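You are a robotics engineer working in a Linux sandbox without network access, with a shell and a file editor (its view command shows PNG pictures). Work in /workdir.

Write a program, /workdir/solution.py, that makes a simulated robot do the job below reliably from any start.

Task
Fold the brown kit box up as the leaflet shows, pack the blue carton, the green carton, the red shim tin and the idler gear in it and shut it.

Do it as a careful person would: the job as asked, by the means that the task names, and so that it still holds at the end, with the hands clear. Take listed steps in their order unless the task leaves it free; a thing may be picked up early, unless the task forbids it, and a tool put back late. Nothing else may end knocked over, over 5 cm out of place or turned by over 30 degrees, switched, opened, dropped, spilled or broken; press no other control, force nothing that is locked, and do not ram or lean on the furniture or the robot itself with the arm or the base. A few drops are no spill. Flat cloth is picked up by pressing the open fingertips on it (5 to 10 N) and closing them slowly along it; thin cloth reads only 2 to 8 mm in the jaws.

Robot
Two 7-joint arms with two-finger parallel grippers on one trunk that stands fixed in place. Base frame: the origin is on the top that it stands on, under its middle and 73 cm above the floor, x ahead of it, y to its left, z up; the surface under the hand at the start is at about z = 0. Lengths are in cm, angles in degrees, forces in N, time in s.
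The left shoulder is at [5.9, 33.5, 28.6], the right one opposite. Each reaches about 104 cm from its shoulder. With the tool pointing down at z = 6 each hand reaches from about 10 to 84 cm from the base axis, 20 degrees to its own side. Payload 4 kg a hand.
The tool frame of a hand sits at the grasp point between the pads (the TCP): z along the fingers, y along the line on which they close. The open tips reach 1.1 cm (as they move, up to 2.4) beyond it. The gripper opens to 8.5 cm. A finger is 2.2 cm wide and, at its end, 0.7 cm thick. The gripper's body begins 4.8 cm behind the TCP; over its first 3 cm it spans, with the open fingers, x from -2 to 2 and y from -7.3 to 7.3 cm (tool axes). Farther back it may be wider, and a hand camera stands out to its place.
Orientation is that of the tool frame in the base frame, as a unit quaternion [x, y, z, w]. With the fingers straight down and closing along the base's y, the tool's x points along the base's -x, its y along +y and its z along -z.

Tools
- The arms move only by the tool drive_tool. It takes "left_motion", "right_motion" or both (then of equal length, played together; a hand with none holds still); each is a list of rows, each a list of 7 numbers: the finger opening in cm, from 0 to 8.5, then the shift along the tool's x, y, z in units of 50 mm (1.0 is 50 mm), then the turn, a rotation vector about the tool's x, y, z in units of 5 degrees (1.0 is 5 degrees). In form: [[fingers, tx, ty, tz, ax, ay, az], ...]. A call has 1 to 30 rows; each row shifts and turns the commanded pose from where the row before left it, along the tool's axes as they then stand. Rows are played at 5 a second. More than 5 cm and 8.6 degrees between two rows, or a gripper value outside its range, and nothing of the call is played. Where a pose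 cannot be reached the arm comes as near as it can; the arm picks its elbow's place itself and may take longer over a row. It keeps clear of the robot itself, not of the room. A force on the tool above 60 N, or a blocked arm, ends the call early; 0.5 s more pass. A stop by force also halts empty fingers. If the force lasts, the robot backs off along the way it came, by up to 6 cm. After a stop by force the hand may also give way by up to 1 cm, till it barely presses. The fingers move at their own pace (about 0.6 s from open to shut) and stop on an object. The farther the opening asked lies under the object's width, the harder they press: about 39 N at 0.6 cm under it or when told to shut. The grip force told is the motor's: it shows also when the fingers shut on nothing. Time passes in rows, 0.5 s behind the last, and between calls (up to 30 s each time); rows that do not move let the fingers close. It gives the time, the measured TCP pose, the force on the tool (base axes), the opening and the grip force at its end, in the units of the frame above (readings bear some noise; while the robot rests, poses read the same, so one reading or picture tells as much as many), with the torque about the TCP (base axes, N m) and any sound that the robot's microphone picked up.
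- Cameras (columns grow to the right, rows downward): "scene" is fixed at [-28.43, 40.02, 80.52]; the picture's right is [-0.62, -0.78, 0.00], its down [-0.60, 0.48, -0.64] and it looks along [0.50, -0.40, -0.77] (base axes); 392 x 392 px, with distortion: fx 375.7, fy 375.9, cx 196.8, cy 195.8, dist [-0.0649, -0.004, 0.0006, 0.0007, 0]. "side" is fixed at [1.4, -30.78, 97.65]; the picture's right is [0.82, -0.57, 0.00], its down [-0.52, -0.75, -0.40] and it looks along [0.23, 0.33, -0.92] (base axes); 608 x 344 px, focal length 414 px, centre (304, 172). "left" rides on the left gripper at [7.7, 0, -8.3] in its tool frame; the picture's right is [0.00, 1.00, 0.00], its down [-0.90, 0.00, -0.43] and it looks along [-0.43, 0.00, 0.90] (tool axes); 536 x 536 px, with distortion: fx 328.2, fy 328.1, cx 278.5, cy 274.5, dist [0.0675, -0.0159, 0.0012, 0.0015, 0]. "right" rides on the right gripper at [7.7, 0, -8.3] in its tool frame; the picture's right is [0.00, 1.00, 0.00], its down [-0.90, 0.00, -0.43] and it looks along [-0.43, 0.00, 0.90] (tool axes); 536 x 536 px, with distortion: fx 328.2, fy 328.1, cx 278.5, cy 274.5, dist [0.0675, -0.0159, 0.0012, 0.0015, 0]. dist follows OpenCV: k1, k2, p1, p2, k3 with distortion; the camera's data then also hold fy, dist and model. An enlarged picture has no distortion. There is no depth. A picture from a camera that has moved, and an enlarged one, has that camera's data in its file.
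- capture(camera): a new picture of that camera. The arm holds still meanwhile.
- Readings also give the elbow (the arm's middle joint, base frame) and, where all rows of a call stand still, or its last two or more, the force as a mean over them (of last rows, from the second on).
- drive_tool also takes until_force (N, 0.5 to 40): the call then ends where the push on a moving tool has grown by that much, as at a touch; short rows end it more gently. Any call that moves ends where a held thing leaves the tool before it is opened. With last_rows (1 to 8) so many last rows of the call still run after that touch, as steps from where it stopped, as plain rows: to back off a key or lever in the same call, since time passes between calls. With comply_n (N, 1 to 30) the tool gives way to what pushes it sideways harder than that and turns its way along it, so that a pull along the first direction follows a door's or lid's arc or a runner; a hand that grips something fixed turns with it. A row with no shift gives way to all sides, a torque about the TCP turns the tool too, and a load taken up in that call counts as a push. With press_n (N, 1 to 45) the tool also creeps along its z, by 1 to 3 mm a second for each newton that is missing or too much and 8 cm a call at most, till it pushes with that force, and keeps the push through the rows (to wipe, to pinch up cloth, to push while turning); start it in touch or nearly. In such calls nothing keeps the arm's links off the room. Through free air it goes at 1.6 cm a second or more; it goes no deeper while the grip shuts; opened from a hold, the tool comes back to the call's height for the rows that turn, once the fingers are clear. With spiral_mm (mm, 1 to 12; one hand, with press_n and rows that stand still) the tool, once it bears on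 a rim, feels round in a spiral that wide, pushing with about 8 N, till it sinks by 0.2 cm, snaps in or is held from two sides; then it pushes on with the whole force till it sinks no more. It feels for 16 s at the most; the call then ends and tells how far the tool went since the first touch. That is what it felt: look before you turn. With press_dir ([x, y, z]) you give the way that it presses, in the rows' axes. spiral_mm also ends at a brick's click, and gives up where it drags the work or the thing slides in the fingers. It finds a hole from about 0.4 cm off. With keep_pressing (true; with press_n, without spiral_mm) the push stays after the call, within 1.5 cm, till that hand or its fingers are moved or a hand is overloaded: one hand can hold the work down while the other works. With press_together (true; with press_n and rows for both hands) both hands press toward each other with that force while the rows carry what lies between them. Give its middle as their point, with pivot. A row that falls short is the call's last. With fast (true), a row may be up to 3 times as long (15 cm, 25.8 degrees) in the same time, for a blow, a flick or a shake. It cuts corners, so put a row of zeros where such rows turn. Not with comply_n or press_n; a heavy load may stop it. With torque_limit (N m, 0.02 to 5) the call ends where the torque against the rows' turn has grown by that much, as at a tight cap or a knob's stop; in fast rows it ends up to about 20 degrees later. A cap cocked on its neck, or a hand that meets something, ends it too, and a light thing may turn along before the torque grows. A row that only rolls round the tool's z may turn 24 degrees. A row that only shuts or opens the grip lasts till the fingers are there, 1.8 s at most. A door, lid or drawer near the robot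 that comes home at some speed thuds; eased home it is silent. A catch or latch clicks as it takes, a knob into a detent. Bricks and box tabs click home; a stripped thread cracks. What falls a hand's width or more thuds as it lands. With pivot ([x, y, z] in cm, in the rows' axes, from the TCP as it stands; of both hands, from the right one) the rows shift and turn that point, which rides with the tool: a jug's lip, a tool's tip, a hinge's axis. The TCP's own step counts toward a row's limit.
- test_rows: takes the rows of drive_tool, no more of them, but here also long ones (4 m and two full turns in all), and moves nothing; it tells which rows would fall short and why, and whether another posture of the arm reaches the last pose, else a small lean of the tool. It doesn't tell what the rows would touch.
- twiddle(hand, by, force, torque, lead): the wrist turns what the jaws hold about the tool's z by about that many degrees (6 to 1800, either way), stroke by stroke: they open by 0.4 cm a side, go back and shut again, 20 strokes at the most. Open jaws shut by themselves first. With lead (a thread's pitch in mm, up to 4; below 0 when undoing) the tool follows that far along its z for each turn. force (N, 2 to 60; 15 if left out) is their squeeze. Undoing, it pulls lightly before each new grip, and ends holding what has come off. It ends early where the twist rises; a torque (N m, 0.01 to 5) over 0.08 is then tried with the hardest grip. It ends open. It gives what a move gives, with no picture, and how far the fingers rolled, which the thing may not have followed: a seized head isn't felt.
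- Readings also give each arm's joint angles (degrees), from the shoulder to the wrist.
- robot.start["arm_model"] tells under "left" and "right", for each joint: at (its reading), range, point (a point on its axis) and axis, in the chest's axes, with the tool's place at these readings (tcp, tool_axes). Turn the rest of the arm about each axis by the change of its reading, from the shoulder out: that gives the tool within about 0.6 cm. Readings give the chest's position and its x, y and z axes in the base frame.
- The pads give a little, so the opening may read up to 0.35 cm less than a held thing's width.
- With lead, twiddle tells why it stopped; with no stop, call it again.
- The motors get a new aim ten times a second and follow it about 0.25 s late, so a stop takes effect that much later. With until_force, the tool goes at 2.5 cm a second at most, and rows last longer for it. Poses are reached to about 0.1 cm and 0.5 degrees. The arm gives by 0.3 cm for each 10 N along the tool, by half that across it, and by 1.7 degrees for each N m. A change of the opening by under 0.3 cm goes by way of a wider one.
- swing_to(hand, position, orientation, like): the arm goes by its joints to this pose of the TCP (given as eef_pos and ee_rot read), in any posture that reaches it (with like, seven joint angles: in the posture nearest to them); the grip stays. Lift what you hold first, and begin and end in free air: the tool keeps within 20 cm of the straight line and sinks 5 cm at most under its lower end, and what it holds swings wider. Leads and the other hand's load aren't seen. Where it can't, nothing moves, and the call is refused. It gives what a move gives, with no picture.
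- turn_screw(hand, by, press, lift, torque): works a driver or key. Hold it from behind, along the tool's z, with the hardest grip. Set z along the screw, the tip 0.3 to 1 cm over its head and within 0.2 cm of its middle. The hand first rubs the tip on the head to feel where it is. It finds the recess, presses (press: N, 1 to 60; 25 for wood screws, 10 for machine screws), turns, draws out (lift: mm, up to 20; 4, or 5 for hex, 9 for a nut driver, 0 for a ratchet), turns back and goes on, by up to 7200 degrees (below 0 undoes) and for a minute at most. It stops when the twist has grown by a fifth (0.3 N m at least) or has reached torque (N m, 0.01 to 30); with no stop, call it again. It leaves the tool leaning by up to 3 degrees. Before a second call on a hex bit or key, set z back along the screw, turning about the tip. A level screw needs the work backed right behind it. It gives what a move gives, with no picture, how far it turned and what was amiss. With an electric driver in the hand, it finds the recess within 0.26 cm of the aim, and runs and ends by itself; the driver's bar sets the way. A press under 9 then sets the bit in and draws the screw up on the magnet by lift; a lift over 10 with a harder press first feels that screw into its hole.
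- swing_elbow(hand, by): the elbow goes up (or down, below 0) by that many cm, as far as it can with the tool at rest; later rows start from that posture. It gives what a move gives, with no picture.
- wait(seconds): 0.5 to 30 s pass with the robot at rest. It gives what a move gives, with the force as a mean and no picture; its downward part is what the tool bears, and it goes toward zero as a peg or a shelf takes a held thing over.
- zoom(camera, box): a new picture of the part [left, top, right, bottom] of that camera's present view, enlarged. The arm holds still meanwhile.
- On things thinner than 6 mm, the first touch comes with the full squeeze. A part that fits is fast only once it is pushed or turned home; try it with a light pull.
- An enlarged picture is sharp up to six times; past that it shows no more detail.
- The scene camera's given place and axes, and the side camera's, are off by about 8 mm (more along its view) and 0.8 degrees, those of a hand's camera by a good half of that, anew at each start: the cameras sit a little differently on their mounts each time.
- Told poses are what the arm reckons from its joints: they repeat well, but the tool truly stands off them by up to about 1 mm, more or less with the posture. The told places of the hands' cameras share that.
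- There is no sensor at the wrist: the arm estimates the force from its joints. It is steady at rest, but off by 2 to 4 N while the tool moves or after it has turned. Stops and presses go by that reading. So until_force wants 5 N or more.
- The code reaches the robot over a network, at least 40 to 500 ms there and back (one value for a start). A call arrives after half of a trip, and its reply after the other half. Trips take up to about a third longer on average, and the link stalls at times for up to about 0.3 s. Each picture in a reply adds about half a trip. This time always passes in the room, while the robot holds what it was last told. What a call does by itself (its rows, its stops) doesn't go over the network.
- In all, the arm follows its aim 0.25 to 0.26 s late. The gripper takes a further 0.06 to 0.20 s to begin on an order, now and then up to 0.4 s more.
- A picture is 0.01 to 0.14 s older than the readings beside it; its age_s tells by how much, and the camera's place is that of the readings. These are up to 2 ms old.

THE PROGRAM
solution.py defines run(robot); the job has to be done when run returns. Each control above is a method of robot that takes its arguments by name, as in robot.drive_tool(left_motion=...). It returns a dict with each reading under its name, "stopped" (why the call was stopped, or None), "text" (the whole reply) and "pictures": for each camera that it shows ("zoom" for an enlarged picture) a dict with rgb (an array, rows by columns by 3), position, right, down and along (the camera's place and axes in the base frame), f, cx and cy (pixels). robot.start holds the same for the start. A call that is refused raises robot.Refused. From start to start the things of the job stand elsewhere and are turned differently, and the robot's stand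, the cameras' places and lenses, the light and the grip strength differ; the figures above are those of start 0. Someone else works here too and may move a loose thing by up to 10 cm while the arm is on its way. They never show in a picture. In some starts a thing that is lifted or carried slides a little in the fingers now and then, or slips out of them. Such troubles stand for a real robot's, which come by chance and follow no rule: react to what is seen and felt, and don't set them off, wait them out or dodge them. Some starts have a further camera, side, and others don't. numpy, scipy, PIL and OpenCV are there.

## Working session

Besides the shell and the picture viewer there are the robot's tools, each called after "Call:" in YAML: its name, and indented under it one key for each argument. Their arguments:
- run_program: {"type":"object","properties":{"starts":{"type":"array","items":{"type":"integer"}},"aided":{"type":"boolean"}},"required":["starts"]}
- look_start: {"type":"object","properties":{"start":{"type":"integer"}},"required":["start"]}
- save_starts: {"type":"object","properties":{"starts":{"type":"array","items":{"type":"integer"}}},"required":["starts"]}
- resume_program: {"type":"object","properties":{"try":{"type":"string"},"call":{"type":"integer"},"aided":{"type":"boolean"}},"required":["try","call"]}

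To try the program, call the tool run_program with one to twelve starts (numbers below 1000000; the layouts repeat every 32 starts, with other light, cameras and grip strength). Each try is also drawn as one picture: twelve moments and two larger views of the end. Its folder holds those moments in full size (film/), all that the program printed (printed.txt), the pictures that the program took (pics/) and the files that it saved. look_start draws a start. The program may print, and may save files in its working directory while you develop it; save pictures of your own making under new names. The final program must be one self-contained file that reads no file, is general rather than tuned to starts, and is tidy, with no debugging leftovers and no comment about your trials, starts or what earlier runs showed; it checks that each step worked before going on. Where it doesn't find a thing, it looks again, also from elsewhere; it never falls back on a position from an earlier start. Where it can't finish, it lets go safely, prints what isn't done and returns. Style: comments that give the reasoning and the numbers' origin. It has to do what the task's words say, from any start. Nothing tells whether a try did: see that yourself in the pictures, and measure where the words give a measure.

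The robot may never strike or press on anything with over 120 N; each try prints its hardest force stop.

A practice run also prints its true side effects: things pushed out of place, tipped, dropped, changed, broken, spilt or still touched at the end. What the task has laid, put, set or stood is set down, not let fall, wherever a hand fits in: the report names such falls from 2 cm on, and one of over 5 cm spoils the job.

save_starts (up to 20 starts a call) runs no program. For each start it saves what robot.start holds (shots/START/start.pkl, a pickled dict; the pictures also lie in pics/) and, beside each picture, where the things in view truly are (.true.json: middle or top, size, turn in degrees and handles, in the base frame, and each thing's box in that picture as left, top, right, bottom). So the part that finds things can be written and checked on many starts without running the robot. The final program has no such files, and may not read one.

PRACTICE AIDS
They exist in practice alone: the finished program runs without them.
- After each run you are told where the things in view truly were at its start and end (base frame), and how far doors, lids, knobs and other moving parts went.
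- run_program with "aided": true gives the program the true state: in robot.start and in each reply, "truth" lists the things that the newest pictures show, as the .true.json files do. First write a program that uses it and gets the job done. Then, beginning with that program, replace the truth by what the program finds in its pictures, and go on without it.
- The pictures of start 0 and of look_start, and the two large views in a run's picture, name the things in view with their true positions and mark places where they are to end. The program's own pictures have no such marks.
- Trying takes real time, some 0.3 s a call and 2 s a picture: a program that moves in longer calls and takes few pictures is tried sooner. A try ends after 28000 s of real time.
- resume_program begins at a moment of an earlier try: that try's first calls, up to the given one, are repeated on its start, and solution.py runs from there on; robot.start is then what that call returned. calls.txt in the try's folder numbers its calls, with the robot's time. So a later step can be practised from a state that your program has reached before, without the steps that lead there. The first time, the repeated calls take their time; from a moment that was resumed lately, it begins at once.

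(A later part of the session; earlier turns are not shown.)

```bash
cd /workdir && cat src/3_eyes.py
```

```text
# ---------------------------------------------------------------- seeing

def morph(mask, operation, size):
    kernel = cv2.getStructuringElement(cv2.MORPH_ELLIPSE, (int(size) | 1,) * 2)
    return cv2.morphologyEx(mask.astype(np.uint8), operation, kernel) > 0


def signed_distance(mask):
    """Each pixel's distance from the mask's edge, negative inside."""
    inside, outside = (cv2.distanceTransform(m.astype(np.uint8), cv2.DIST_L2, 5) for m in (mask, ~mask))
    return np.where(mask, 0.5 - inside, outside - 0.5).clip(-99, 99)


def sample(image, pixels):
    return ndimage.map_coordinates(image, pixels[:, ::-1].T, order=1, mode="nearest")


def along_edges(corners, count):
    """Points along the sides of a polygon, or of several stacked ones."""
    return np.linspace(corners, np.roll(corners, 1, -2), count, endpoint=False).reshape(-1, 3)


def climb(score, start, steps, levels):
    """Pattern search: take any of the steps that raises the score; when none does, halve them."""
    best, value, steps = vec(*start), score(start), np.array(steps, float)
    for _ in range(levels):
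        before = None
        while value != before:
            before = value
            for step in np.r_[steps, -steps]:
                if (trial := score(best + step)) > value:
                    best, value = best + step, trial
        steps /= 2
    return value, best


class Camera:
    """What is learnt about a hand camera: its shift and turn from the told place, and its colour cast."""

    def __init__(self):
        self.mount, self.cast = np.zeros(6), None


class View:
    """One picture of a hand camera, freed of its distortion and its colour cast."""

    # What the open fingers cover, with a margin: the right half, in focal lengths from the centre.
    FINGERS = [(0, 0.62), (0.42, 0.62), (0.28, 0.38), (0.28, 0.09), (0.56, 0.09), (1, 0.5), (1, 1), (0, 1)]
    TRUNK = [[(*polar(6.3, a), z) for a in range(0, 360, 20) for z in (0, 4.5)],
             list(itertools.product((-7, 7.5), (-4.5, 4.5), (4, 12)))]

    def __init__(self, picture, camera):
        self.mount, self.position = camera.mount, vec(*picture["position"])
        self.axes = np.array([picture[axis] for axis in ("right", "down", "along")])
        self.f, self.centre = picture["f"], vec(picture["cx"], picture["cy"])
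        given, ideal = (np.array([[self.f, 0, self.centre[0]], [0, fy, self.centre[1]], [0, 0, 1]])
                        for fy in (picture.get("fy", self.f), self.f))
        dist = vec(*picture.get("dist", [0] * 5))
        rgb = cv2.undistort(picture["rgb"], given, dist, None, ideal)
        self.shape = rgb.shape[:2]

        frame = cv2.undistort(np.ones(self.shape, np.uint8), given, dist, None, ideal)
        hidden = 1 - cv2.erode(frame, np.ones((11, 11)), borderValue=0)
        cv2.fillPoly(hidden, [np.int32(self.centre + self.f * np.array(self.FINGERS) * (s, 1)) for s in SIDES], 1)
        self.hidden = (hidden | self.draw(self.TRUNK)) > 0

        # In logarithms shade only adds to `light`, and a colour cast only shifts the two tints.
        # The cast is that of the commonest tint near neutral: the grey table's.
        r, g, b = np.log(cv2.GaussianBlur(np.float32(rgb), (0, 0), 0.8) + 4).transpose(2, 0, 1)
        channels = light, warm, green = (r + g + b) / 3, r - b, g - (r + b) / 2
        if camera.cast is None:
            grey = ~self.hidden & (abs(warm) < 0.35) & (abs(green) < 0.18)
            grey &= abs(warm - np.percentile(warm[grey], 25)) < 0.12
            grey &= light >= np.median(light[grey])
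            camera.cast = [np.median(channel[grey]) for channel in channels]
        self.light, self.warm, self.green = (channel - cast for channel, cast in zip(channels, camera.cast))

        # Card is 0.37 warmer than the table, and up to 0.55 in the shade.
        card = (self.warm > 0.18) & (self.warm < 0.75) & (abs(self.green - 0.1 * self.warm) < 0.13)
        self.card = morph(morph(card, cv2.MORPH_CLOSE, 5), cv2.MORPH_OPEN, 3)
        self.card_edge = signed_distance(self.card)
        self.card_votes = self.votes(self.card)[::2, ::2].copy()
        self.contrast = np.hypot(*np.gradient(self.light))

    def pose(self):
        """The camera's corrected place and axes."""
        return (self.position + self.mount[:3] @ self.axes,
                cv2.Rodrigues(np.radians(self.mount[3:]))[0].T @ self.axes)

    def project(self, points):
        """The points' pixels, and how many pixels a centimetre covers at each."""
        position, axes = self.pose()
        local = (np.asarray(points, float).reshape(-1, 3) - position) @ axes.T
        scale = self.f / np.maximum(local[:, 2], 1)
        return self.centre + local[:, :2] * scale[:, None], scale

    def on_level(self, pixel, z):
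        """Where a pixel's ray comes down to the height z."""
        position, axes = self.pose()
        ray = vec(*(pixel - self.centre) / self.f, 1) @ axes
        return position + ray * (z - position[2]) / min(ray[2], -0.01)

    def draw(self, bodies, shrink=1):
        """The mask of convex bodies, each given by its corners."""
        mask = np.zeros([-(-n // shrink) for n in self.shape], np.uint8)
        for corners in bodies:
            cv2.fillConvexPoly(mask, cv2.convexHull(np.int32(self.project(corners)[0] * 8 / shrink)), 1, shift=3)
        return mask

    def votes(self, mask):
        """+1 where a pixel speaks for a body, -1 where against it, 0 where it cannot tell."""
        return np.float32(np.where(mask, 1, -1) * ~self.hidden)

    def tally(self, votes, bodies):
        """The sum of the votes that the bodies cover."""
        mask = self.draw(bodies, round(self.shape[0] / len(votes)))
        return cv2.mean(votes, mask)[0] * cv2.countNonZero(mask)


def box_state(values, angles, creases):
    """Place and angles for a list of x, y, heading and the angles of these creases."""
    stops = {"front": 91, "back": 87, "lid": 97}  # on the ears, and on the flap's end
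    changed = {crease: np.clip(value, -60, stops.get(crease, 120)) for crease, value in zip(creases, values[3:])}
    return Frame(*values[:3]), {**angles, **changed}


def settle_box(views, guesses, creases):
    """Roughly: the two (place, angles), each near one of the guesses, in which the box covers the card best."""
    def search(box, angles, free, levels):
        def score(values):
            bodies = slabs(*box_state(values, angles, free)).values()
            return sum(view.tally(view.card_votes, bodies) for view in views)

        # Besides single steps: a turn about the lid, and bend passed on from one crease to the next.
        single = np.diag([2, 2, 8] + [16] * len(free))
        swivel = np.r_[polar(1.5, box.heading + 90), 6, np.zeros(len(free))]
        value, best = climb(score, [*box, *(angles[c] for c in free)],
                            [*single, swivel, *(single[3:-1] - single[4:])], levels)
        return value, box_state(best, angles, free)

    placed = sorted((search(*guess, [], 2) for guess in guesses), key=lambda result: -result[0])
    return [search(*guess, creases, 4)[1] for _, guess in placed[:2]]


def fit_box(views, box, angles, creases, mounts=()):
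    """Finely: lay the model's outline on the card's edge, and correct the cameras' `mounts` too.

    Gives the place, the angles, and the share of the outline that lies within 0.3 cm of the edge.
    """
    def state(values):
        for mount, correction in zip(mounts, values[3 + len(creases):].reshape(-1, 6)):
            mount[:] = correction
        return box_state(values, angles, creases)

    def edge_points(values):
        return np.concatenate([along_edges(slab, 10) for slab in slabs(*state(values)).values()])

    def outlines(values):
        points, bodies = edge_points(values), slabs(*state(values)).values()
        for view in views:
            pixels = view.project(points)[0]
            depth = -sample(signed_distance(morph(view.draw(bodies), cv2.MORPH_CLOSE, 9)), pixels)
            yield view, (depth < 1.2) & (sample(np.float32(view.hidden), pixels) == 0)

    def misses(values, chosen):
        points = edge_points(values)
        projected = [(view, *view.project(points[on])) for view, on in chosen]
        return np.concatenate([sample(view.card_edge, pixels) / scale for view, pixels, scale in projected])

    start = values = np.concatenate([box, [angles[c] for c in creases], *mounts])
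    # Weak springs to the first guess hold what the pictures leave open.
    springs = np.r_[[0.01] * 3, [0.01] * len(creases), [0.15] * 6 * len(mounts)]
    for tolerance in (0.4, 0.15, 0.1):
        chosen = list(outlines(values))
        values = least_squares(lambda v: np.r_[tolerance * np.arctan(misses(v, chosen) / tolerance), springs * (v - start)],
                               values, x_scale="jac", ftol=1e-4, max_nfev=15).x
    found = abs(misses(values, outlines(values))) < 0.3
    return *state(values), found.sum() / max(len(found), 100)


def find_box(views, guesses, creases):
    return max((fit_box(views, *rough, creases) for rough in settle_box(views, guesses, creases)), key=lambda fit: fit[2])


def ear_angle(views, box, angles, ear):
    """A folded ear stands against card, so it is placed by the contrast along its cut edges."""
    def support(angle):
        points = along_edges(slabs(box, {**angles, ear: angle})[ear].mean(0), 12)
        return sum(sample(edges, view.project(points)[0]).mean() for view, edges in images)

    images = [(view, cv2.GaussianBlur(np.minimum(view.contrast, 0.06), (0, 0), 1.5)) for view in views]
    return max(range(-60, 122, 2), key=support)


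def part_masks(view, name, place, attitude):
    """What a part covers in a picture, and what its label does if that faces the camera."""
    body, label = (place.world(corners) for corners in part_shape(name, *attitude))
    shows = len(label) and (view.position - label[0]) @ (turn("z", place.heading) @ turn("y", attitude[0]))[:, 2] > 0
    return view.draw([body]), view.draw([label] if shows else [])


def spot_parts(view, expected, attitudes):
    """{name: (certainty, place)} for the parts that lie in full view, some of which are `expected` at a place.

    Cartons and tin are known by their paint.  The gear is as grey as the table and now
    darker, now brighter, so it is known as a finely patterned disc with no paint next to it.
    """
    tint = np.hypot(view.warm, 1.5 * view.green)
    pattern = morph(view.contrast > 0.035, cv2.MORPH_CLOSE, 9)
    ground = view.card | ((tint < 0.15) & (view.light > -0.5))
    colours = {"blue carton": view.warm < -0.25,
               "green carton": (view.green > 0.1) & (view.green > view.warm),
               "red shim tin": (view.green < -0.15) & (view.warm > 0.35)}
    paint = np.any(list(colours.values()), axis=0)
    grey = morph(tint < 0.22, cv2.MORPH_OPEN, 5)
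    white = morph(grey & (view.light > -0.7), cv2.MORPH_CLOSE, 5)
    # Contrast spreads some two pixels beyond an edge, and in the box the gear's flank mirrors the card.
    colours[GEAR] = morph(pattern, cv2.MORPH_ERODE, 5) & morph(grey, cv2.MORPH_DILATE, 21) & ~paint
    lettering = 0.8 * view.f / view.position[2]  # pixels: white print up to 0.8 cm wide breaks a carton's paint
    taken, found = view.hidden.copy(), {}

    def is_plausible(name, body, label):
        close, around = (morph(body, cv2.MORPH_DILATE, share * body.sum() ** 0.5) for share in (0.3, 0.8))
        if view.hidden[body].mean() > 0.1 or ground[around & ~body].mean() < 0.3:
            return False
        if name == GEAR:
            return (paint & ~taken)[close].mean() < 0.03 and grey[body].mean() > 0.4 + 0.35 * grey[around & ~close].mean()
        return grey[label].sum() >= 0.4 * label.sum()

    for name, (_, is_round) in PARTS.items():
        mask = morph(colours[name] & ~taken, cv2.MORPH_CLOSE, 7 if is_round else lettering)
        mask = morph(ndimage.binary_fill_holes(mask), cv2.MORPH_OPEN, 13) if is_round else morph(mask, cv2.MORPH_OPEN, 3)
        evidence = mask, mask | (pattern & ~paint & ~taken), white
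        least = 0.15 if not is_round else 0.3 if attitudes[name] == ANYHOW else 0.5  # of its area when it lies flat
        count, _, stats, middles = cv2.connectedComponentsWithStats(np.uint8(mask))
        for i in range(1, count):
            middle = view.on_level(middles[i], 1)
            area = view.draw([part_shape(name)[0] + (*middle[:2], 0)]).sum()
            on_table = -9 < middle[0] < 52 and abs(middle[1]) < 56
            if on_table and area > 500 and least < stats[i, cv2.CC_STAT_AREA] / area < 1.8:
                certainty, place, masks = fit_part(view, name, middle, evidence, expected.get(name), attitudes[name])
                if certainty > found.get(name, (0.72 if is_round else 0.45,))[0] and is_plausible(name, *masks):
                    found[name], covered = (certainty, place), masks[0]
        if name in found:
            taken |= morph(covered, cv2.MORPH_DILATE, 7)
    return found


def fit_part(view, name, near, evidence, expected, attitudes):
    """Lay a part's model on the masks of its colour, of anything solid and of anything white.

    Gives the overlap with its colour, its place, and the masks of its body and its label.
    """
    is_round = PARTS[name][1]
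    (column, row), reach = np.int32(view.project(near)[0][0]), int(7 * view.project(near)[1][0])
    window = np.s_[max(row - reach, 0):row + reach, max(column - reach, 0):column + reach]
    colour, solid, white = (view.votes(mask)[window] for mask in evidence)

    def search(start, attitude, size, levels):
        def score(values):
            body, label = (mask[window] for mask in part_masks(view, name, Frame(*values), attitude))
            return ((body & ~label) * colour).sum() + (0 if is_round else 0.5 * (body * solid + label * white).sum())

        steps = size * np.diag([1, 1, 20])[:2 if is_round and attitude in LEVEL else 3]
        return *climb(score, start, steps, levels), attitude

    def likelihood(result):
        """With a neighbour beside a carton's band, its label might lie on either side: 3 cm apart."""
        value, place, attitude = result
        surprise = min(expected.distance(Frame(*place)), 3) if expected else 0
        return value * (1 - 0.12 * surprise - 0.05 * (attitude not in LEVEL))

    rough = [search((*near[:2], heading), attitude, 0.8, 2) for attitude in attitudes if not (is_round and attitude[1])
             for heading in range(0, 360, 360 if is_round and attitude in LEVEL else 60)]
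    _, best, attitude = search(*max(rough, key=likelihood)[1:], 0.2, 3)
    body, label = (mask > 0 for mask in part_masks(view, name, Frame(*best), attitude))
    seen, painted = evidence[0] & morph(body, cv2.MORPH_DILATE, reach / 3), body & ~label
    return (seen & painted).sum() / max((seen | painted).sum(), 1), Frame(*best), (body, label)


class Eyes:
    """What is known of the box and the parts, kept up to date with the hands' cameras."""

    # (x, y, yaw) from which the left hand searches its half of the table; mirrored for the right.
    LOOKOUTS = [(28, 20, -25), (20, 19, 5), (36, 13, 0), (38, 32, 0), (24, 46, 0), (24, 26, 60)]
    # A right fit has over 0.8 of its outline on the card's edge, a wrong one under 0.5.
    GOOD_FIT = 0.62

    def __init__(self, arms):
        self.arms, self.box, self.parts = arms, None, {}
        self.angles, self.attitudes = dict.fromkeys(PANELS, 0), dict.fromkeys(PARTS, RIGHT_WAY_UP)
        self.cameras = {s: Camera() for s in SIDES}

    def may_be_tipped(self, name):
        return self.attitudes[name] == ANYHOW

    def view(self, s):
        return View(self.arms.call("capture", camera=HAND[s])["pictures"][HAND[s]], self.cameras[s])

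    def views_from(self, ways):
        self.arms.park(ways)
        return [self.view(s) for s in ways]

    @staticmethod
    def lookout(x, y, yaw):
        return {s: TABLE.way((x, s * y, 24), down(s * yaw), OPEN) for s in SIDES}

    @staticmethod
    def stations(near):
        """Where the hands wait and look: off the box's front corners, tipped to see past the fingers."""
        stand = Frame(np.clip(near.x, 21, 35), np.clip(near.y, -5, 5), 0)
        return {s: stand.way((7, s * 13, 20), turn("z", s * 50) @ down(x=20), OPEN) for s in SIDES}

    def survey(self):
        """Find the flat blank and the parts.  Seen from two places, the blank also calibrates each camera."""
        ways = self.lookout(*self.LOOKOUTS[0])
        for s in SIDES:
            self.arms.swing(s, ways[s])
        views = self.views_from(ways) + self.views_from(self.stations(FLAT_PLACE))
        mounts = [camera.mount for camera in self.cameras.values()]
        for lookout in self.LOOKOUTS[1:]:
            card = np.array([view.on_level(8 * pixel[::-1], 0)[:2] for view in views
                             for pixel in np.argwhere((view.card & ~view.hidden)[::8, ::8])]).reshape(-1, 2)
            card = card[(abs(card - FLAT_PLACE[:2]) < 25).all(1)]
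            if len(card):
                # The blank's middle lies 4 cm behind that of the bottom.
                guesses = [(Frame(*(np.median(card, 0) + polar(4, h)), h), self.angles) for h in range(0, 360, 30)]
                self.box, _, quality = fit_box(views, *find_box(views, guesses, [])[:2], [], mounts)
                if quality > self.GOOD_FIT:
                    return self.find_parts(views)
            for mount in mounts:
                mount[:] = 0
            views += self.views_from(self.lookout(*lookout))
        raise GiveUp("the flat box was not found")

    def measure(self, creases=(), near=None):
        """Measure the box anew.  It may have been taken `near` another place, and these creases bent."""
        places = {self.box, near or self.box}
        shapes = [{}] + (SHAPES[creases[0]] if creases else [])
        views = self.views_from(self.stations(near or self.box))
        for lookout in self.LOOKOUTS[:3]:
            guesses = [(place, {**self.angles, **shape}) for place in places for shape in shapes]
            box, angles, quality = find_box(views, guesses, creases)
            if quality > self.GOOD_FIT:
                for ear in set(creases) & EARS:
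                    angles[ear] = ear_angle(views, box, angles, ear)
                for name, part in self.parts.items():
                    if is_inside(self.box, part):
                        self.parts[name] = box.place(*self.box.relative(part))
                self.box, self.angles = box, angles
                return self.find_parts(views)
            # Then it has been pushed about, or some other panel has moved too.
            places = {Frame(*(box[:2] + polar(6, a)), box.heading + h) for a in (0, 120, 240) for h in (-30, 30)} | {box}
            creases = list(dict.fromkeys([*creases, "front", ("side", LEFT), ("side", RIGHT), "back", "lid"]))
            views += self.views_from(self.lookout(*lookout))
        raise GiveUp("the box can no longer be made out")

    def find_parts(self, views):
        """Note the parts that these views show in new places, search for missing ones, and end at the stations."""
        for lookout in self.LOOKOUTS + [None]:
            sightings = [(certainty * view.project((*place[:2], 0))[1][0], certainty, name, place) for view in views
                         for name, (certainty, place) in spot_parts(view, self.parts, self.attitudes).items()]
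            best = {name: (certainty, place) for _, certainty, name, place in sorted(sightings)}
            for name, (certainty, place) in best.items():
                # From afar a part seems up to 1.2 cm off, and more where the box's walls hide some of it.
                known = self.parts.get(name)
                if not known or (certainty > 0.8 and place.distance(known) > 2 and not is_inside(self.box, known)):
                    self.parts[name] = place
            missing = [name for name in PARTS if name not in self.parts]
            if not missing:
                return self.arms.park(self.stations(self.box))
            if lookout:
                views = self.views_from(self.lookout(*lookout))
        raise GiveUp(f"the {missing[0]} was not found")

    def pinpoint(self, s, expected, ways, floor=0.0):
        """Measure parts near their `expected` places from a hand's waypoints, and forget those not seen.

        A second waypoint is used only if need be: where glare has washed out a part's paint.
        """
        self.parts = {name: place for name, place in self.parts.items() if name not in expected}
        for way in ways:
            if expected.keys() <= self.parts.keys():
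                break
            self.arms.move({s: [way]}, wait=0.4)
            view = self.view(s)
            view.position[2] -= floor
            for name, (_, place) in spot_parts(view, expected, self.attitudes).items():
                if name in expected:
                    self.parts.setdefault(name, place)

    def look_inside(self, s, expected):
        """Measure parts in the box, and their neighbours, from where no wall hides any of its bottom."""
        neighbours = {name: place for name, place in self.parts.items()
                      if name not in expected and is_inside(self.box, place)}
        self.pinpoint(s, {**neighbours, **expected}, [self.box.way((-2.5, 0, z), down(), OPEN) for z in (9, 15)], CARD)
        self.parts = {**neighbours, **self.parts}
```

```bash
cd /workdir && cat src/4_job.py
```

```text
# ---------------------------------------------------------------- folding

def hold_down(box, x, y, R, force):
    """Waypoints that press the shut fingers on the box's bottom (the arm gives 0.03 cm per N)."""
    corner = abs(R[2, 0]) * HALF_WIDTH + abs(R[2, 1]) * PAD
    touch = CARD + corner
    return [box.way((x, y, 8), R), box.way((x, y, touch + 0.6), R),
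            box.way((x, y, touch - 0.15 - 0.032 * force), R, step=0.4)]


def pushing(panel, x, z, step=0.7):
    """Upright, shut fingers whose narrow side faces the panel frame's -X, its low corner at (x, z)."""
    return panel.way((x + HALF_WIDTH, 0, z), down(), step=step)


def stand_up(arms, s, panel, width, holding):
    """Stand a flat panel upright.  Its frame lies on its crease, with X toward its cut edge.

    Nothing fits under the card.  So the fingertip stands on the table and aims about 1 cm
    into the edge, which presses with some 10 N, and friction takes the edge up.  Let go, the
    panel keeps a slope, and the second pass gets the tip well behind it.
    """
    def path(points, step):
        return [pushing(panel, *point, step) for point in points]

    outside = width + 0.7
    arms.move({s: path([(outside, 8), (outside, 0.7)], 4.5) + path([(outside, -0.1), (width - 1.2, -0.1)], 0.5),
               -s: holding}, wait=0.2)
    first = [polar(width - 1.1, a) for a in (5, 12, 20, 30, 40, 50, 62, 75)]
    second = [((width - 0.3) * cos(a) + CARD / 2, max(width * sin(a) - 1.2, 0.1)) for a in range(10, 91, 10)]
    arms.move({s: path(first, 1) + path([polar(width + 0.4, 50), (outside, 2), (outside, 0.1)], 2) + path(second, 1)})


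def drag(arms, box, goal):
    """Slide the flat blank with the fingertips of both hands.

    A pressed panel rubs on the table at its corners.  The blank turns with the fingers only
    if they are about as far apart as these, so they press on small, outlying panels.
    """
    spots = [(x, s * y) for s in SIDES for x, y in
             ((14, 0), (14, 6), (9.2, 11.3), (3, 11.6), (-3, 11.6), (-9, 11.3), (-18.7, 10.4),
              (-25.6, 5), (-25.6, 0), (-15, 4), (4, 6), (-4, 6))]
    # The arms give and the card creeps under the pads, so the hands go a tenth farther.
    tracks = [np.array([box.toward(goal, share).world((*spot, 0)) for share in np.linspace(0, 1.1, 7)])
              for spot in spots]
    tracks = [t for t in tracks if 9.5 < t[:, 0].min() and t[:, 0].max() < 33.5]
    pairs = [{LEFT: a, RIGHT: b} for a in tracks for b in tracks if a[:, 1].min() > 2 and b[:, 1].max() < -2]
    if not pairs:
        raise Trouble("the blank cannot be reached with both hands")
    pair = max(pairs, key=lambda p: np.linalg.norm(p[LEFT][0] - p[RIGHT][0]))
    for lean in (0, 8, 16, 24, 30):
        R = down(x=lean)
        if all(arms.chain[s].span(TABLE.way(p, R)) > 26.5 for s in SIDES for p in pair[s]):
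            break
    arms.move({s: hold_down(TABLE, *pair[s][0, :2], R, 8) for s in SIDES})
    # A leaning finger that is pushed tip first would dig in, so the press is regulated.
    slides = {s: [arms.aim[s]._replace(p=arms.aim[s].p + p - track[0], step=1.5) for p in track]
              for s, track in pair.items()}
    arms.move(slides, wait=0.2, press_n=12, press_dir=(-R[2]).tolist())
    arms.move({s: [arms.above(s, 6)] for s in SIDES})
    arms.sync()
    return goal


def raise_side(arms, box, s):
    """Stand up one side wall.

    It must rest above 80 degrees, or its front ear stands too high for the front wall to
    roll over.  That takes a bend of about 150, against the ears, which splay meanwhile.
    """
    x = 2   # ahead of the middle, where the wrists have room
    side = box.place(x, s * WALL_Y, s * 90)

    def behind(angle, step=0.7):
        return pushing(side, *(polar(3.3, angle) + polar(CARD / 2, angle - 90) + (0, CARD / 2)), step)

    stand_up(arms, s, side, WALL, hold_down(box, x, -s * 4, down(-s * 60, y=-s * 15), 25))
    arms.move({s: [behind(a) for a in np.linspace(100, 168, 7)]}, wait=3)
    arms.move({s: [behind(a, 2) for a in (135, 105, 75)] + [pushing(side, 2, 8, 4.5)],
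               -s: [arms.aim[-s]] * 3 + [arms.above(-s, 8)]})


def fold_ear(arms, box, s, end):
    """Fold in the ear at the front (end +1) or the back (-1) of a side.

    Ears must rest square, or they stand on the wall that is to rise: that takes 160 degrees.
    """
    def behind(angle, z=1.5):
        return box.way((end * (EAR_X + 3.8 * cos(angle) + 2 * PAD * sin(angle)),
                        s * (WALL_Y + CARD / 2 - 3.8 * sin(angle) + HALF_WIDTH * cos(angle)), z), down(s * 90))

    arms.move({s: [behind(-65, 8), behind(-65)],
               -s: hold_down(box, 2 * end, -s * 4, down(-s * 60, y=-s * 15), 25)})
    arms.move({s: [behind(a) for a in np.linspace(-35, 157, 9)]}, wait=1.6)
    away = [behind(100), behind(70, 2.5)]
    if end > 0:
        # That has pushed the still loose side outward, so nudge it square again.
        side = box.place(4, s * WALL_Y, s * 90)
        away += [behind(0, 3.3), behind(-40, 3.3), pushing(side, 2, 3.3, 4.5),
                 pushing(side, -0.5, 3.3), pushing(side, -0.5, 3.3), pushing(side, 1, 3.3)]
    arms.move({s: away})
    arms.move({hand: [arms.above(hand, 7)] for hand in SIDES})


def on_inner_wall(wall, hook):
    """(X, z) of a spot on the inner wall's back, for the front wall's angle and the hook's own."""
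    top = (WALL_X, CARD / 2) + polar(TOP_X - WALL_X, wall)
    top += polar(INNER_X - TOP_X, wall + min(hook - 12, 90))
    return top + polar(3.2, wall + hook) + polar(CARD / 2, wall + hook - 90)


def roll_front(arms, box):
    """Raise the front wall, roll its inner wall over the ears and set the tabs in their slots."""
    def tip(point, edge, step=0.7):
        return box.way((point[0], 0, point[1]), down(), step=step, at=(edge * HALF_WIDTH, 0))

    stand_up(arms, LEFT, box.place(TOP_X, 0), END_X - TOP_X,
             hold_down(box, -5, 0, down(-90, x=-14, y=-14), 38))
    # The top creases give first and make a hook, which, pushed from behind, takes the
    # wall up and passes over the ears.
    arms.move({LEFT: [tip(on_inner_wall(a, 91 - a / 8), -1) for a in (10, 30, 50, 70, 85, 90)]})
    # Rolling the hook down also draws the ears and the sides square.
    arms.move({LEFT: [tip(on_inner_wall(90, a), 1) for a in (88, 104, 120, 135)]
               + [tip((3.8, 1.5), 1, 0.4), tip((3.9, 0.8), 1, 0.4)]})
    # The tabs now scrape over the bottom.  They jam unless the push is low, slow and rising;
    # it takes about 22 N, so an aim 2 cm beyond the wall.  A rub downward clicks them home.
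    arms.move({LEFT: [tip(point, 1, 0.08) for point in ((4.4, 0.8), (6.8, 1.5), (8.3, 1.7), (8.5, 1.7))]
               + [tip(point, 1, 0.2) for point in ((8, 1), (7, 0.8))]})
    arms.move({LEFT: [tip((4.5, 1.1), 1), tip((4.5, 8), 1, 4.5)], RIGHT: [arms.aim[RIGHT], arms.above(RIGHT, 8)]})


def press_front(arms, box):
    """The left hand keeps the front wall just closed, the right one presses its tabs home."""
    def over(y, z, step=4.5):
        return box.way((DOUBLE_X - 0.25, y, z), down(-90, y=-22), step=step)

    arms.grip(LEFT, arms.gap(LEFT) + 0.05)
    # The wall's top is 4.65 high; aiming the tip's corner 1 cm lower presses with some 30 N.
    arms.move({RIGHT: [over(-12, 9), over(-5.5, 7), over(-5.5, 6), over(-5.5, 3.9, 0.3)]}, wait=0.6)
    arms.move({RIGHT: [over(-5.5, 7), over(-12, 10)]})
    arms.grip(LEFT, arms.gap(LEFT) + 2)
    arms.move({LEFT: [arms.above(LEFT, 8)]})


def catch_front(arms, box):
    """Close a rolled front wall that has sprung open, between the fingers of one hand.

    The outer finger sets the wall upright.  The hand leans outward at first, so that the
    inner finger passes over the inner wall's end.
    """
    y, face = 3, WALL_X + CARD / 2

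    def outside(x, z, gap=8, step=1):
        return box.way((x, y, z), down(90, x=40), gap, step, at=(0, gap / 2))

    def astride(point, lean):
        gap = (face - 0.1 - point[0]) / cos(lean) + 3.5 * max(sin(-lean), 0)
        return box.way((point[0], y, point[1]), down(90, x=lean), gap, 0.5, at=(0, -gap / 2))

    arms.move({LEFT: [outside(14, 10, step=4.5), outside(13, 5, step=4.5), outside(11.3, 2, step=2)],
               RIGHT: hold_down(box, -5.2, -2, down(-90, x=-14, y=-10), 25)})
    arms.move({LEFT: [outside(9, 2.5), outside(8, 3.2)] + [outside(face - 0.2, 3.4, gap) for gap in (8, 5, 5)]})
    arms.move({LEFT: [astride(on_inner_wall(90, hook), lean) for hook, lean in ((70, 35), (90, 19), (110, 0), (135, -3))]
               + [astride(point, -6) for point in ((3.9, 1.4), (4, 0.75), (4.4, 0.7))]})
    # Both walls stick to their pads.  Rocking outward thus lifts the tabs over the bottom
    # as the hand squeezes, and rocking back pushes them down into their slots.
    for leans in ([-6], [-4, -2, 0, 2], [0, -4, -8, -8, -4, 0]):
        arms.move({LEFT: [box.way((DOUBLE_X - 0.2 + 1.7 * sin(a), y, 0.8), down(90, x=a)) for a in leans]}, wait=1.6)
    arms.move({RIGHT: [arms.above(RIGHT, 9)]})
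    press_front(arms, box)


def pinch_front(arms, box, s, y=0.0, z=1.3, lean=0.0, play=0.0):
    """Take the box by its three-ply front wall, which may stand up to `play` farther out."""
    def astride(height, room):
        return box.way((DOUBLE_X + room / 2, y, height), down(s * 90, y=lean), 3.4 + room)

    arms.move({s: [astride(9, play), astride(z, play), astride(z, play / 2), astride(z, 0)]})
    if not 2 * CARD < arms.grip(s) < 4 * CARD:
        raise Trouble("the front wall is not rolled over the ears")


def lock_front(arms, box):
    """Squeeze a front wall that stands but has not clicked, which brings the tabs over their slots."""
    pinch_front(arms, box, LEFT, y=3)
    press_front(arms, box)


def carry(arms, box, goal):
    """Slide the box by its front wall, the fingertips above what may be packed."""
    pinch_front(arms, box, LEFT, z=2.9)
    arms.move({LEFT: [goal.way((DOUBLE_X, 0, 2.9), down(90), step=1)]})
    arms.grip(LEFT, 3)
    arms.move({LEFT: [arms.above(LEFT, 7)]})
    return goal


def lid_points(back, lid, flap):
    """(X, z) of the flap's crease and of its cut end, for the three creases' angles."""
    crease = (-WALL_X, CARD / 2) + polar(WALL, 180 - back) + polar(LID, 180 - back - lid)
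    return crease, crease + polar(FLAP, 180 - back - lid - flap)


# The upright lid stands a little behind its crease, so that the back wall stays off the ears.
LID_X = -7.3
FLAP_Z = CARD / 2 + WALL + LID


def on_lid(box, s, z, gap, step=4.5):
    """Astride the upright lid from above, leaning aside to leave room for the other hand."""
    return box.way((LID_X, s * 4, z), down(s * 90, y=s * 22), gap, step)


def pinch_lid(arms, box, s):
    arms.move({s: [on_lid(box, s, FLAP_Z - 2, 2.5, 1.5)]})
    if not CARD / 2 < arms.grip(s) < 2 * CARD:
        raise Trouble("the lid is not in the fingers")


def raise_lid(arms, box, angles):
    """Stand back wall and lid upright at LID_PLACE; the right hand ends holding the lid.

    The left hand tips the box nose down, so that the right one can fork the flap's end in
    mid air; the box is then set down again while that end goes on up.  The end sticks to
    the pad where it meets it, and the least push along the lid would buckle the crease
    between lid and back wall.  So the finger meets it low and then draws it upward.
    """
    nose = vec(WALL_X + CARD / 2, 0, 0)
    chord = lid_points(angles["back"], angles["lid"], angles["flap"])[1] - (-WALL_X, CARD / 2)
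    slope, length = wrap(180 - bearing(chord)), np.linalg.norm(chord)
    # (tilt, lift, step ahead): 3 cm ahead let the flat lid rise past the trunk; then rising
    # and drawing back keeps the leaning hand off what stands in front.
    tipping = [(0, 0, 3), (10, 1.3, 3), (20, 3.3, 2), (30, 4, 0)] if slope < 25 else [(0, 0, 0)]

    def tipped(point, tilt, lift, ahead):
        return nose + turn("y", tilt) @ (vec(*point) - nose) + (ahead, 0, lift)

    def carrier(tip):
        return LID_PLACE.way(tipped((DOUBLE_X, 0, 1.3), *tip), turn("y", tip[0]) @ down(90), step=2.5)

    def fork(tip, angle, offset, gap=8):
        x, z = (-WALL_X, CARD / 2) + polar(length, 180 - angle)
        return LID_PLACE.way(tipped((x, -4.5, z), *tip) + offset, down(-90, y=-15), gap, at=(0, gap / 2))

    pinch_front(arms, box, LEFT)
    top = vec(*tipping[-1])
    arms.move({LEFT: [carrier(tip) for tip in tipping], RIGHT: [fork(top, slope, (6, -12, 4))]})
    arms.move({RIGHT: [fork(top, slope, offset) for offset in ((-1.5, 0, 3), (-1.5, 0, -3), (-0.35, 0, -3))]})
    shares = np.linspace(0, 1, 26)
    arms.move({LEFT: [carrier((1 - u) * top) for u in shares],
               RIGHT: [fork((1 - u) * top, slope + u * (90 - slope), (0, 0, min(3 * u - 2, -1.3))) for u in shares]
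               + [fork((0, 0, 0), 90, (-0.3, 0, -1.3), 2.5)]})
    pinch_lid(arms, LID_PLACE, RIGHT)
    arms.grip(LEFT, 3)
    arms.move({LEFT: [arms.above(LEFT, 8)]})


def fold_wing(arms, box, s):
    """Fold one wing of the lid, which the other hand holds upright.

    Wings only enter the box if they rest past square, so each is creased flat on the lid.
    A pinched lid swivels easily; hence the wing is twisted and squeezed, never just pushed.
    """
    crease = vec(LID_X, s * WING_Y, 12.5)

    def pinching(angle, gap, r=2.2):
        Q = turn("z", -s * angle)
        return box.way(crease + Q @ (0, s * r, 0), Q @ down(s * 90, y=s * 14), gap)

    def astride(angle, gap, r=2.2, step=1):
        """One finger on the wing's back, the other behind the lid, the crease between them."""
        out, ahead = polar(r, angle) + polar(CARD / 2, angle - 90)
        R = turn("z", s * min(45, 90 - angle / 2)) @ down(s * 90, y=s * 6)
        return box.way(crease + (ahead, s * out, 0), R, gap, step, at=(-HALF_WIDTH, s * gap / 2))

    def beside(ahead, out, gap):
        return box.way(crease + (ahead, s * out, 0), down(s * 90, y=s * 6), gap)

    arms.move({s: [beside(8, 7, 4), pinching(0, 4, 6.5), pinching(0, 4)]})
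    if arms.grip(s) > CARD / 2:
        arms.move({s: [pinching(a, 0) for a in range(8, 113, 8)]})
        arms.move({s: [pinching(104, 1.2), pinching(80, 1.2, 2.4), pinching(56, 1.2, 2.4),
                       pinching(50, 1.2, 6.5), pinching(0, 2, 6.5)]})
    else:
        arms.move({s: [pinching(0, 2, 6.5)]})
    for _ in range(3):
        arms.move({s: [astride(25, 3.8, 5.5, 2), astride(45, 3.8, step=2), astride(70, 3.8), astride(90, 3.8),
                       astride(110, 3.1), astride(130, 2.4), astride(150, 1.6, 2.4)]})
        arms.move({s: [astride(168, 0.6, 2.6), astride(178, 0, 2.6)]}, wait=2)
        two_ply = 1.6 * CARD < arms.gap(s) < 3.4 * CARD
        arms.move({s: [beside(1.5, -0.4, 4.5), beside(1.8, 0.3, 5.5), beside(1.8, 5, 5.5)]})
        if two_ply:
            return
    raise Trouble("a wing would not fold")


def hand_over(arms, box):
    """Pass the upright lid from the right hand to the left."""
    arms.move({LEFT: [box.way((LID_X, 13, 19), down(90, y=14), 4), on_lid(box, LEFT, 19, 4, 3)]})
    pinch_lid(arms, box, LEFT)
    arms.grip(RIGHT, 3)
    arms.move({RIGHT: [on_lid(box, RIGHT, 19, 3), box.way((LID_X, -15, 19), down(-90, y=-14), 3)]})


def fold_flap(arms, box):
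    """With the lid in the left hand: take the box to SHUT_PLACE, crease the flap, lay the lid back."""
    def pinching(angle, gap=0, r=1.3, back=90):
        x, z = lid_points(back, 0, 0)[0] + ((LID_X + WALL_X) * (back == 90), 0)
        Q = turn("y", angle + back - 90)
        return SHUT_PLACE.way(vec(x, 3, z) + Q @ (0, 0, r), Q @ down(90, y=0.6 * (back - 40)), gap)

    arms.move({RIGHT: [box.way((DOUBLE_X, -11, 12), down(-90, y=-15), 5)]})
    pinch_front(arms, box, RIGHT, y=-4, lean=-15, play=2.6)  # the springy back wall has pushed the box ahead
    arms.move({LEFT: [on_lid(SHUT_PLACE, LEFT, FLAP_Z - 2, 0, 1)],
               RIGHT: [SHUT_PLACE.way((DOUBLE_X, -4, 1.3), down(-90, y=-15), step=1)]})
    arms.grip(LEFT, 1.5)
    arms.move({LEFT: [pinching(0, 1.5)._replace(step=1)]})
    if arms.grip(LEFT) < CARD / 2:
        raise Trouble("the flap is not in the fingers")
    # 96 degrees leave the flap at 45, and the back wall by now rests at 40.
    arms.move({LEFT: [pinching(a) for a in range(8, 97, 8)]}, wait=2)
    arms.move({LEFT: [pinching(70)] + [pinching(45, back=b) for b in (90, 80, 70, 60, 50, 42)]})
    arms.move({s: [arms.aim[s]._replace(gap=3)] for s in SIDES}, wait=0.2)
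    arms.move({LEFT: [pinching(45, 3, 8, 42)], RIGHT: [arms.above(RIGHT, 8)]})


def shut_lid(arms, box, angles):
    """Swing the lid over, tuck its flap behind the front wall and press it down.

    The left hand's rear finger pushes the lid, 2.2 cm from the flap's crease, while its
    front finger bends the flap.  The right hand keeps the box from sliding: first in front,
    then, against the push on the flap, from behind.
    """
    rear, front, bent = 2.2, 1.7, 118

    def fork(point, gap=8, lean=0, step=2):
        return box.way((point[0], 0, point[1]), down(90, x=lean), gap, step, at=(0, -gap / 2))

    def on_top(slope):
        return (-WALL_X, WALL + CARD / 2) + polar(LID - rear, slope) + polar(CARD / 2, slope + 90)

    def tucking(slope, flap):
        span = (rear, -CARD / 2) + polar(front, -flap) + polar(CARD / 2, 90 - flap)
        return fork(on_top(slope), np.linalg.norm(span), -slope - bearing(span), 0.7)

    def stop(x, y, z, lean_x, lean_y, step=4.5):
        return box.way((x, y, z), down(-90, x=lean_x, y=lean_y), step=step)

    slope, lid = lid_slope(angles), np.clip(angles["lid"], 0, 50)
    if slope > 90:
        swing = [lid_points(back, lid, 0)[0] - (CARD / 2, rear) for back in np.linspace(angles["back"], 90 - lid, 6)]
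    else:
        swing = [lid_points(angles["back"], angles["lid"], 0)[0] - polar(rear, slope)]
    start = swing[0] + polar(2, min(slope, 90) + 90)
    swing += [on_top(a) for a in np.linspace(80 - 0.7 * lid, 42, 5) if a < slope]
    arms.move({LEFT: [fork((max(start[0], -8), 22), step=4.5), fork(start + (0, 9), step=4.5), fork(start, step=4.5)],
               RIGHT: [stop(9.5, -10, 10, 8, -30)]})
    if slope > 42:
        arms.move({RIGHT: [stop(9, -4, 3, 8, -30), stop(7.9, -4, 3, 8, -30, 0.6)]})
        arms.move({LEFT: [fork(p) for p in swing]})
    arms.move({RIGHT: [stop(8.3, -11, 6, 8, -30), stop(5, -14, 5, 0, -15), stop(-12.5, -13, 3, 10, -8),
                       stop(-12.5, -2, 2.5, -2, -10), stop(-7.9, -2, 2.5, -4, -14, 0.8)]})
    # The fingers follow their orders up to 0.6 s late, so each stage waits for them.
    slope = np.clip(slope, 13, 27)
    arms.move({LEFT: [fork(on_top(slope + 6)), fork(on_top(slope), 8, 20 - slope), tucking(slope, 45)]}, wait=0.4)
    arms.move({LEFT: [tucking(min(slope, 30 - flap / 15), flap) for flap in np.linspace(45, bent, 6)]}, wait=0.8)
    if not arms.move({LEFT: [tucking(a, bent) for a in np.linspace(min(slope, 22), 12, 4)]}, until_force=14):
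        raise Trouble("the flap met the front wall")
    # The front finger rises before it opens, so that it passes over the front wall.
    arms.move({LEFT: [fork(on_top(11.5), arms.aim[LEFT].gap, 22)]})
    arms.move({LEFT: [fork(on_top(11), 3.2, 5), fork(on_top(11), 5)]}, wait=0.4)
    arms.move({LEFT: [fork(on_top(a), 5, step=0.5) for a in (7, 3, 0, -1)]}, wait=0.4, until_force=16)
    arms.move({s: [arms.above(s, 8)] for s in SIDES})
```

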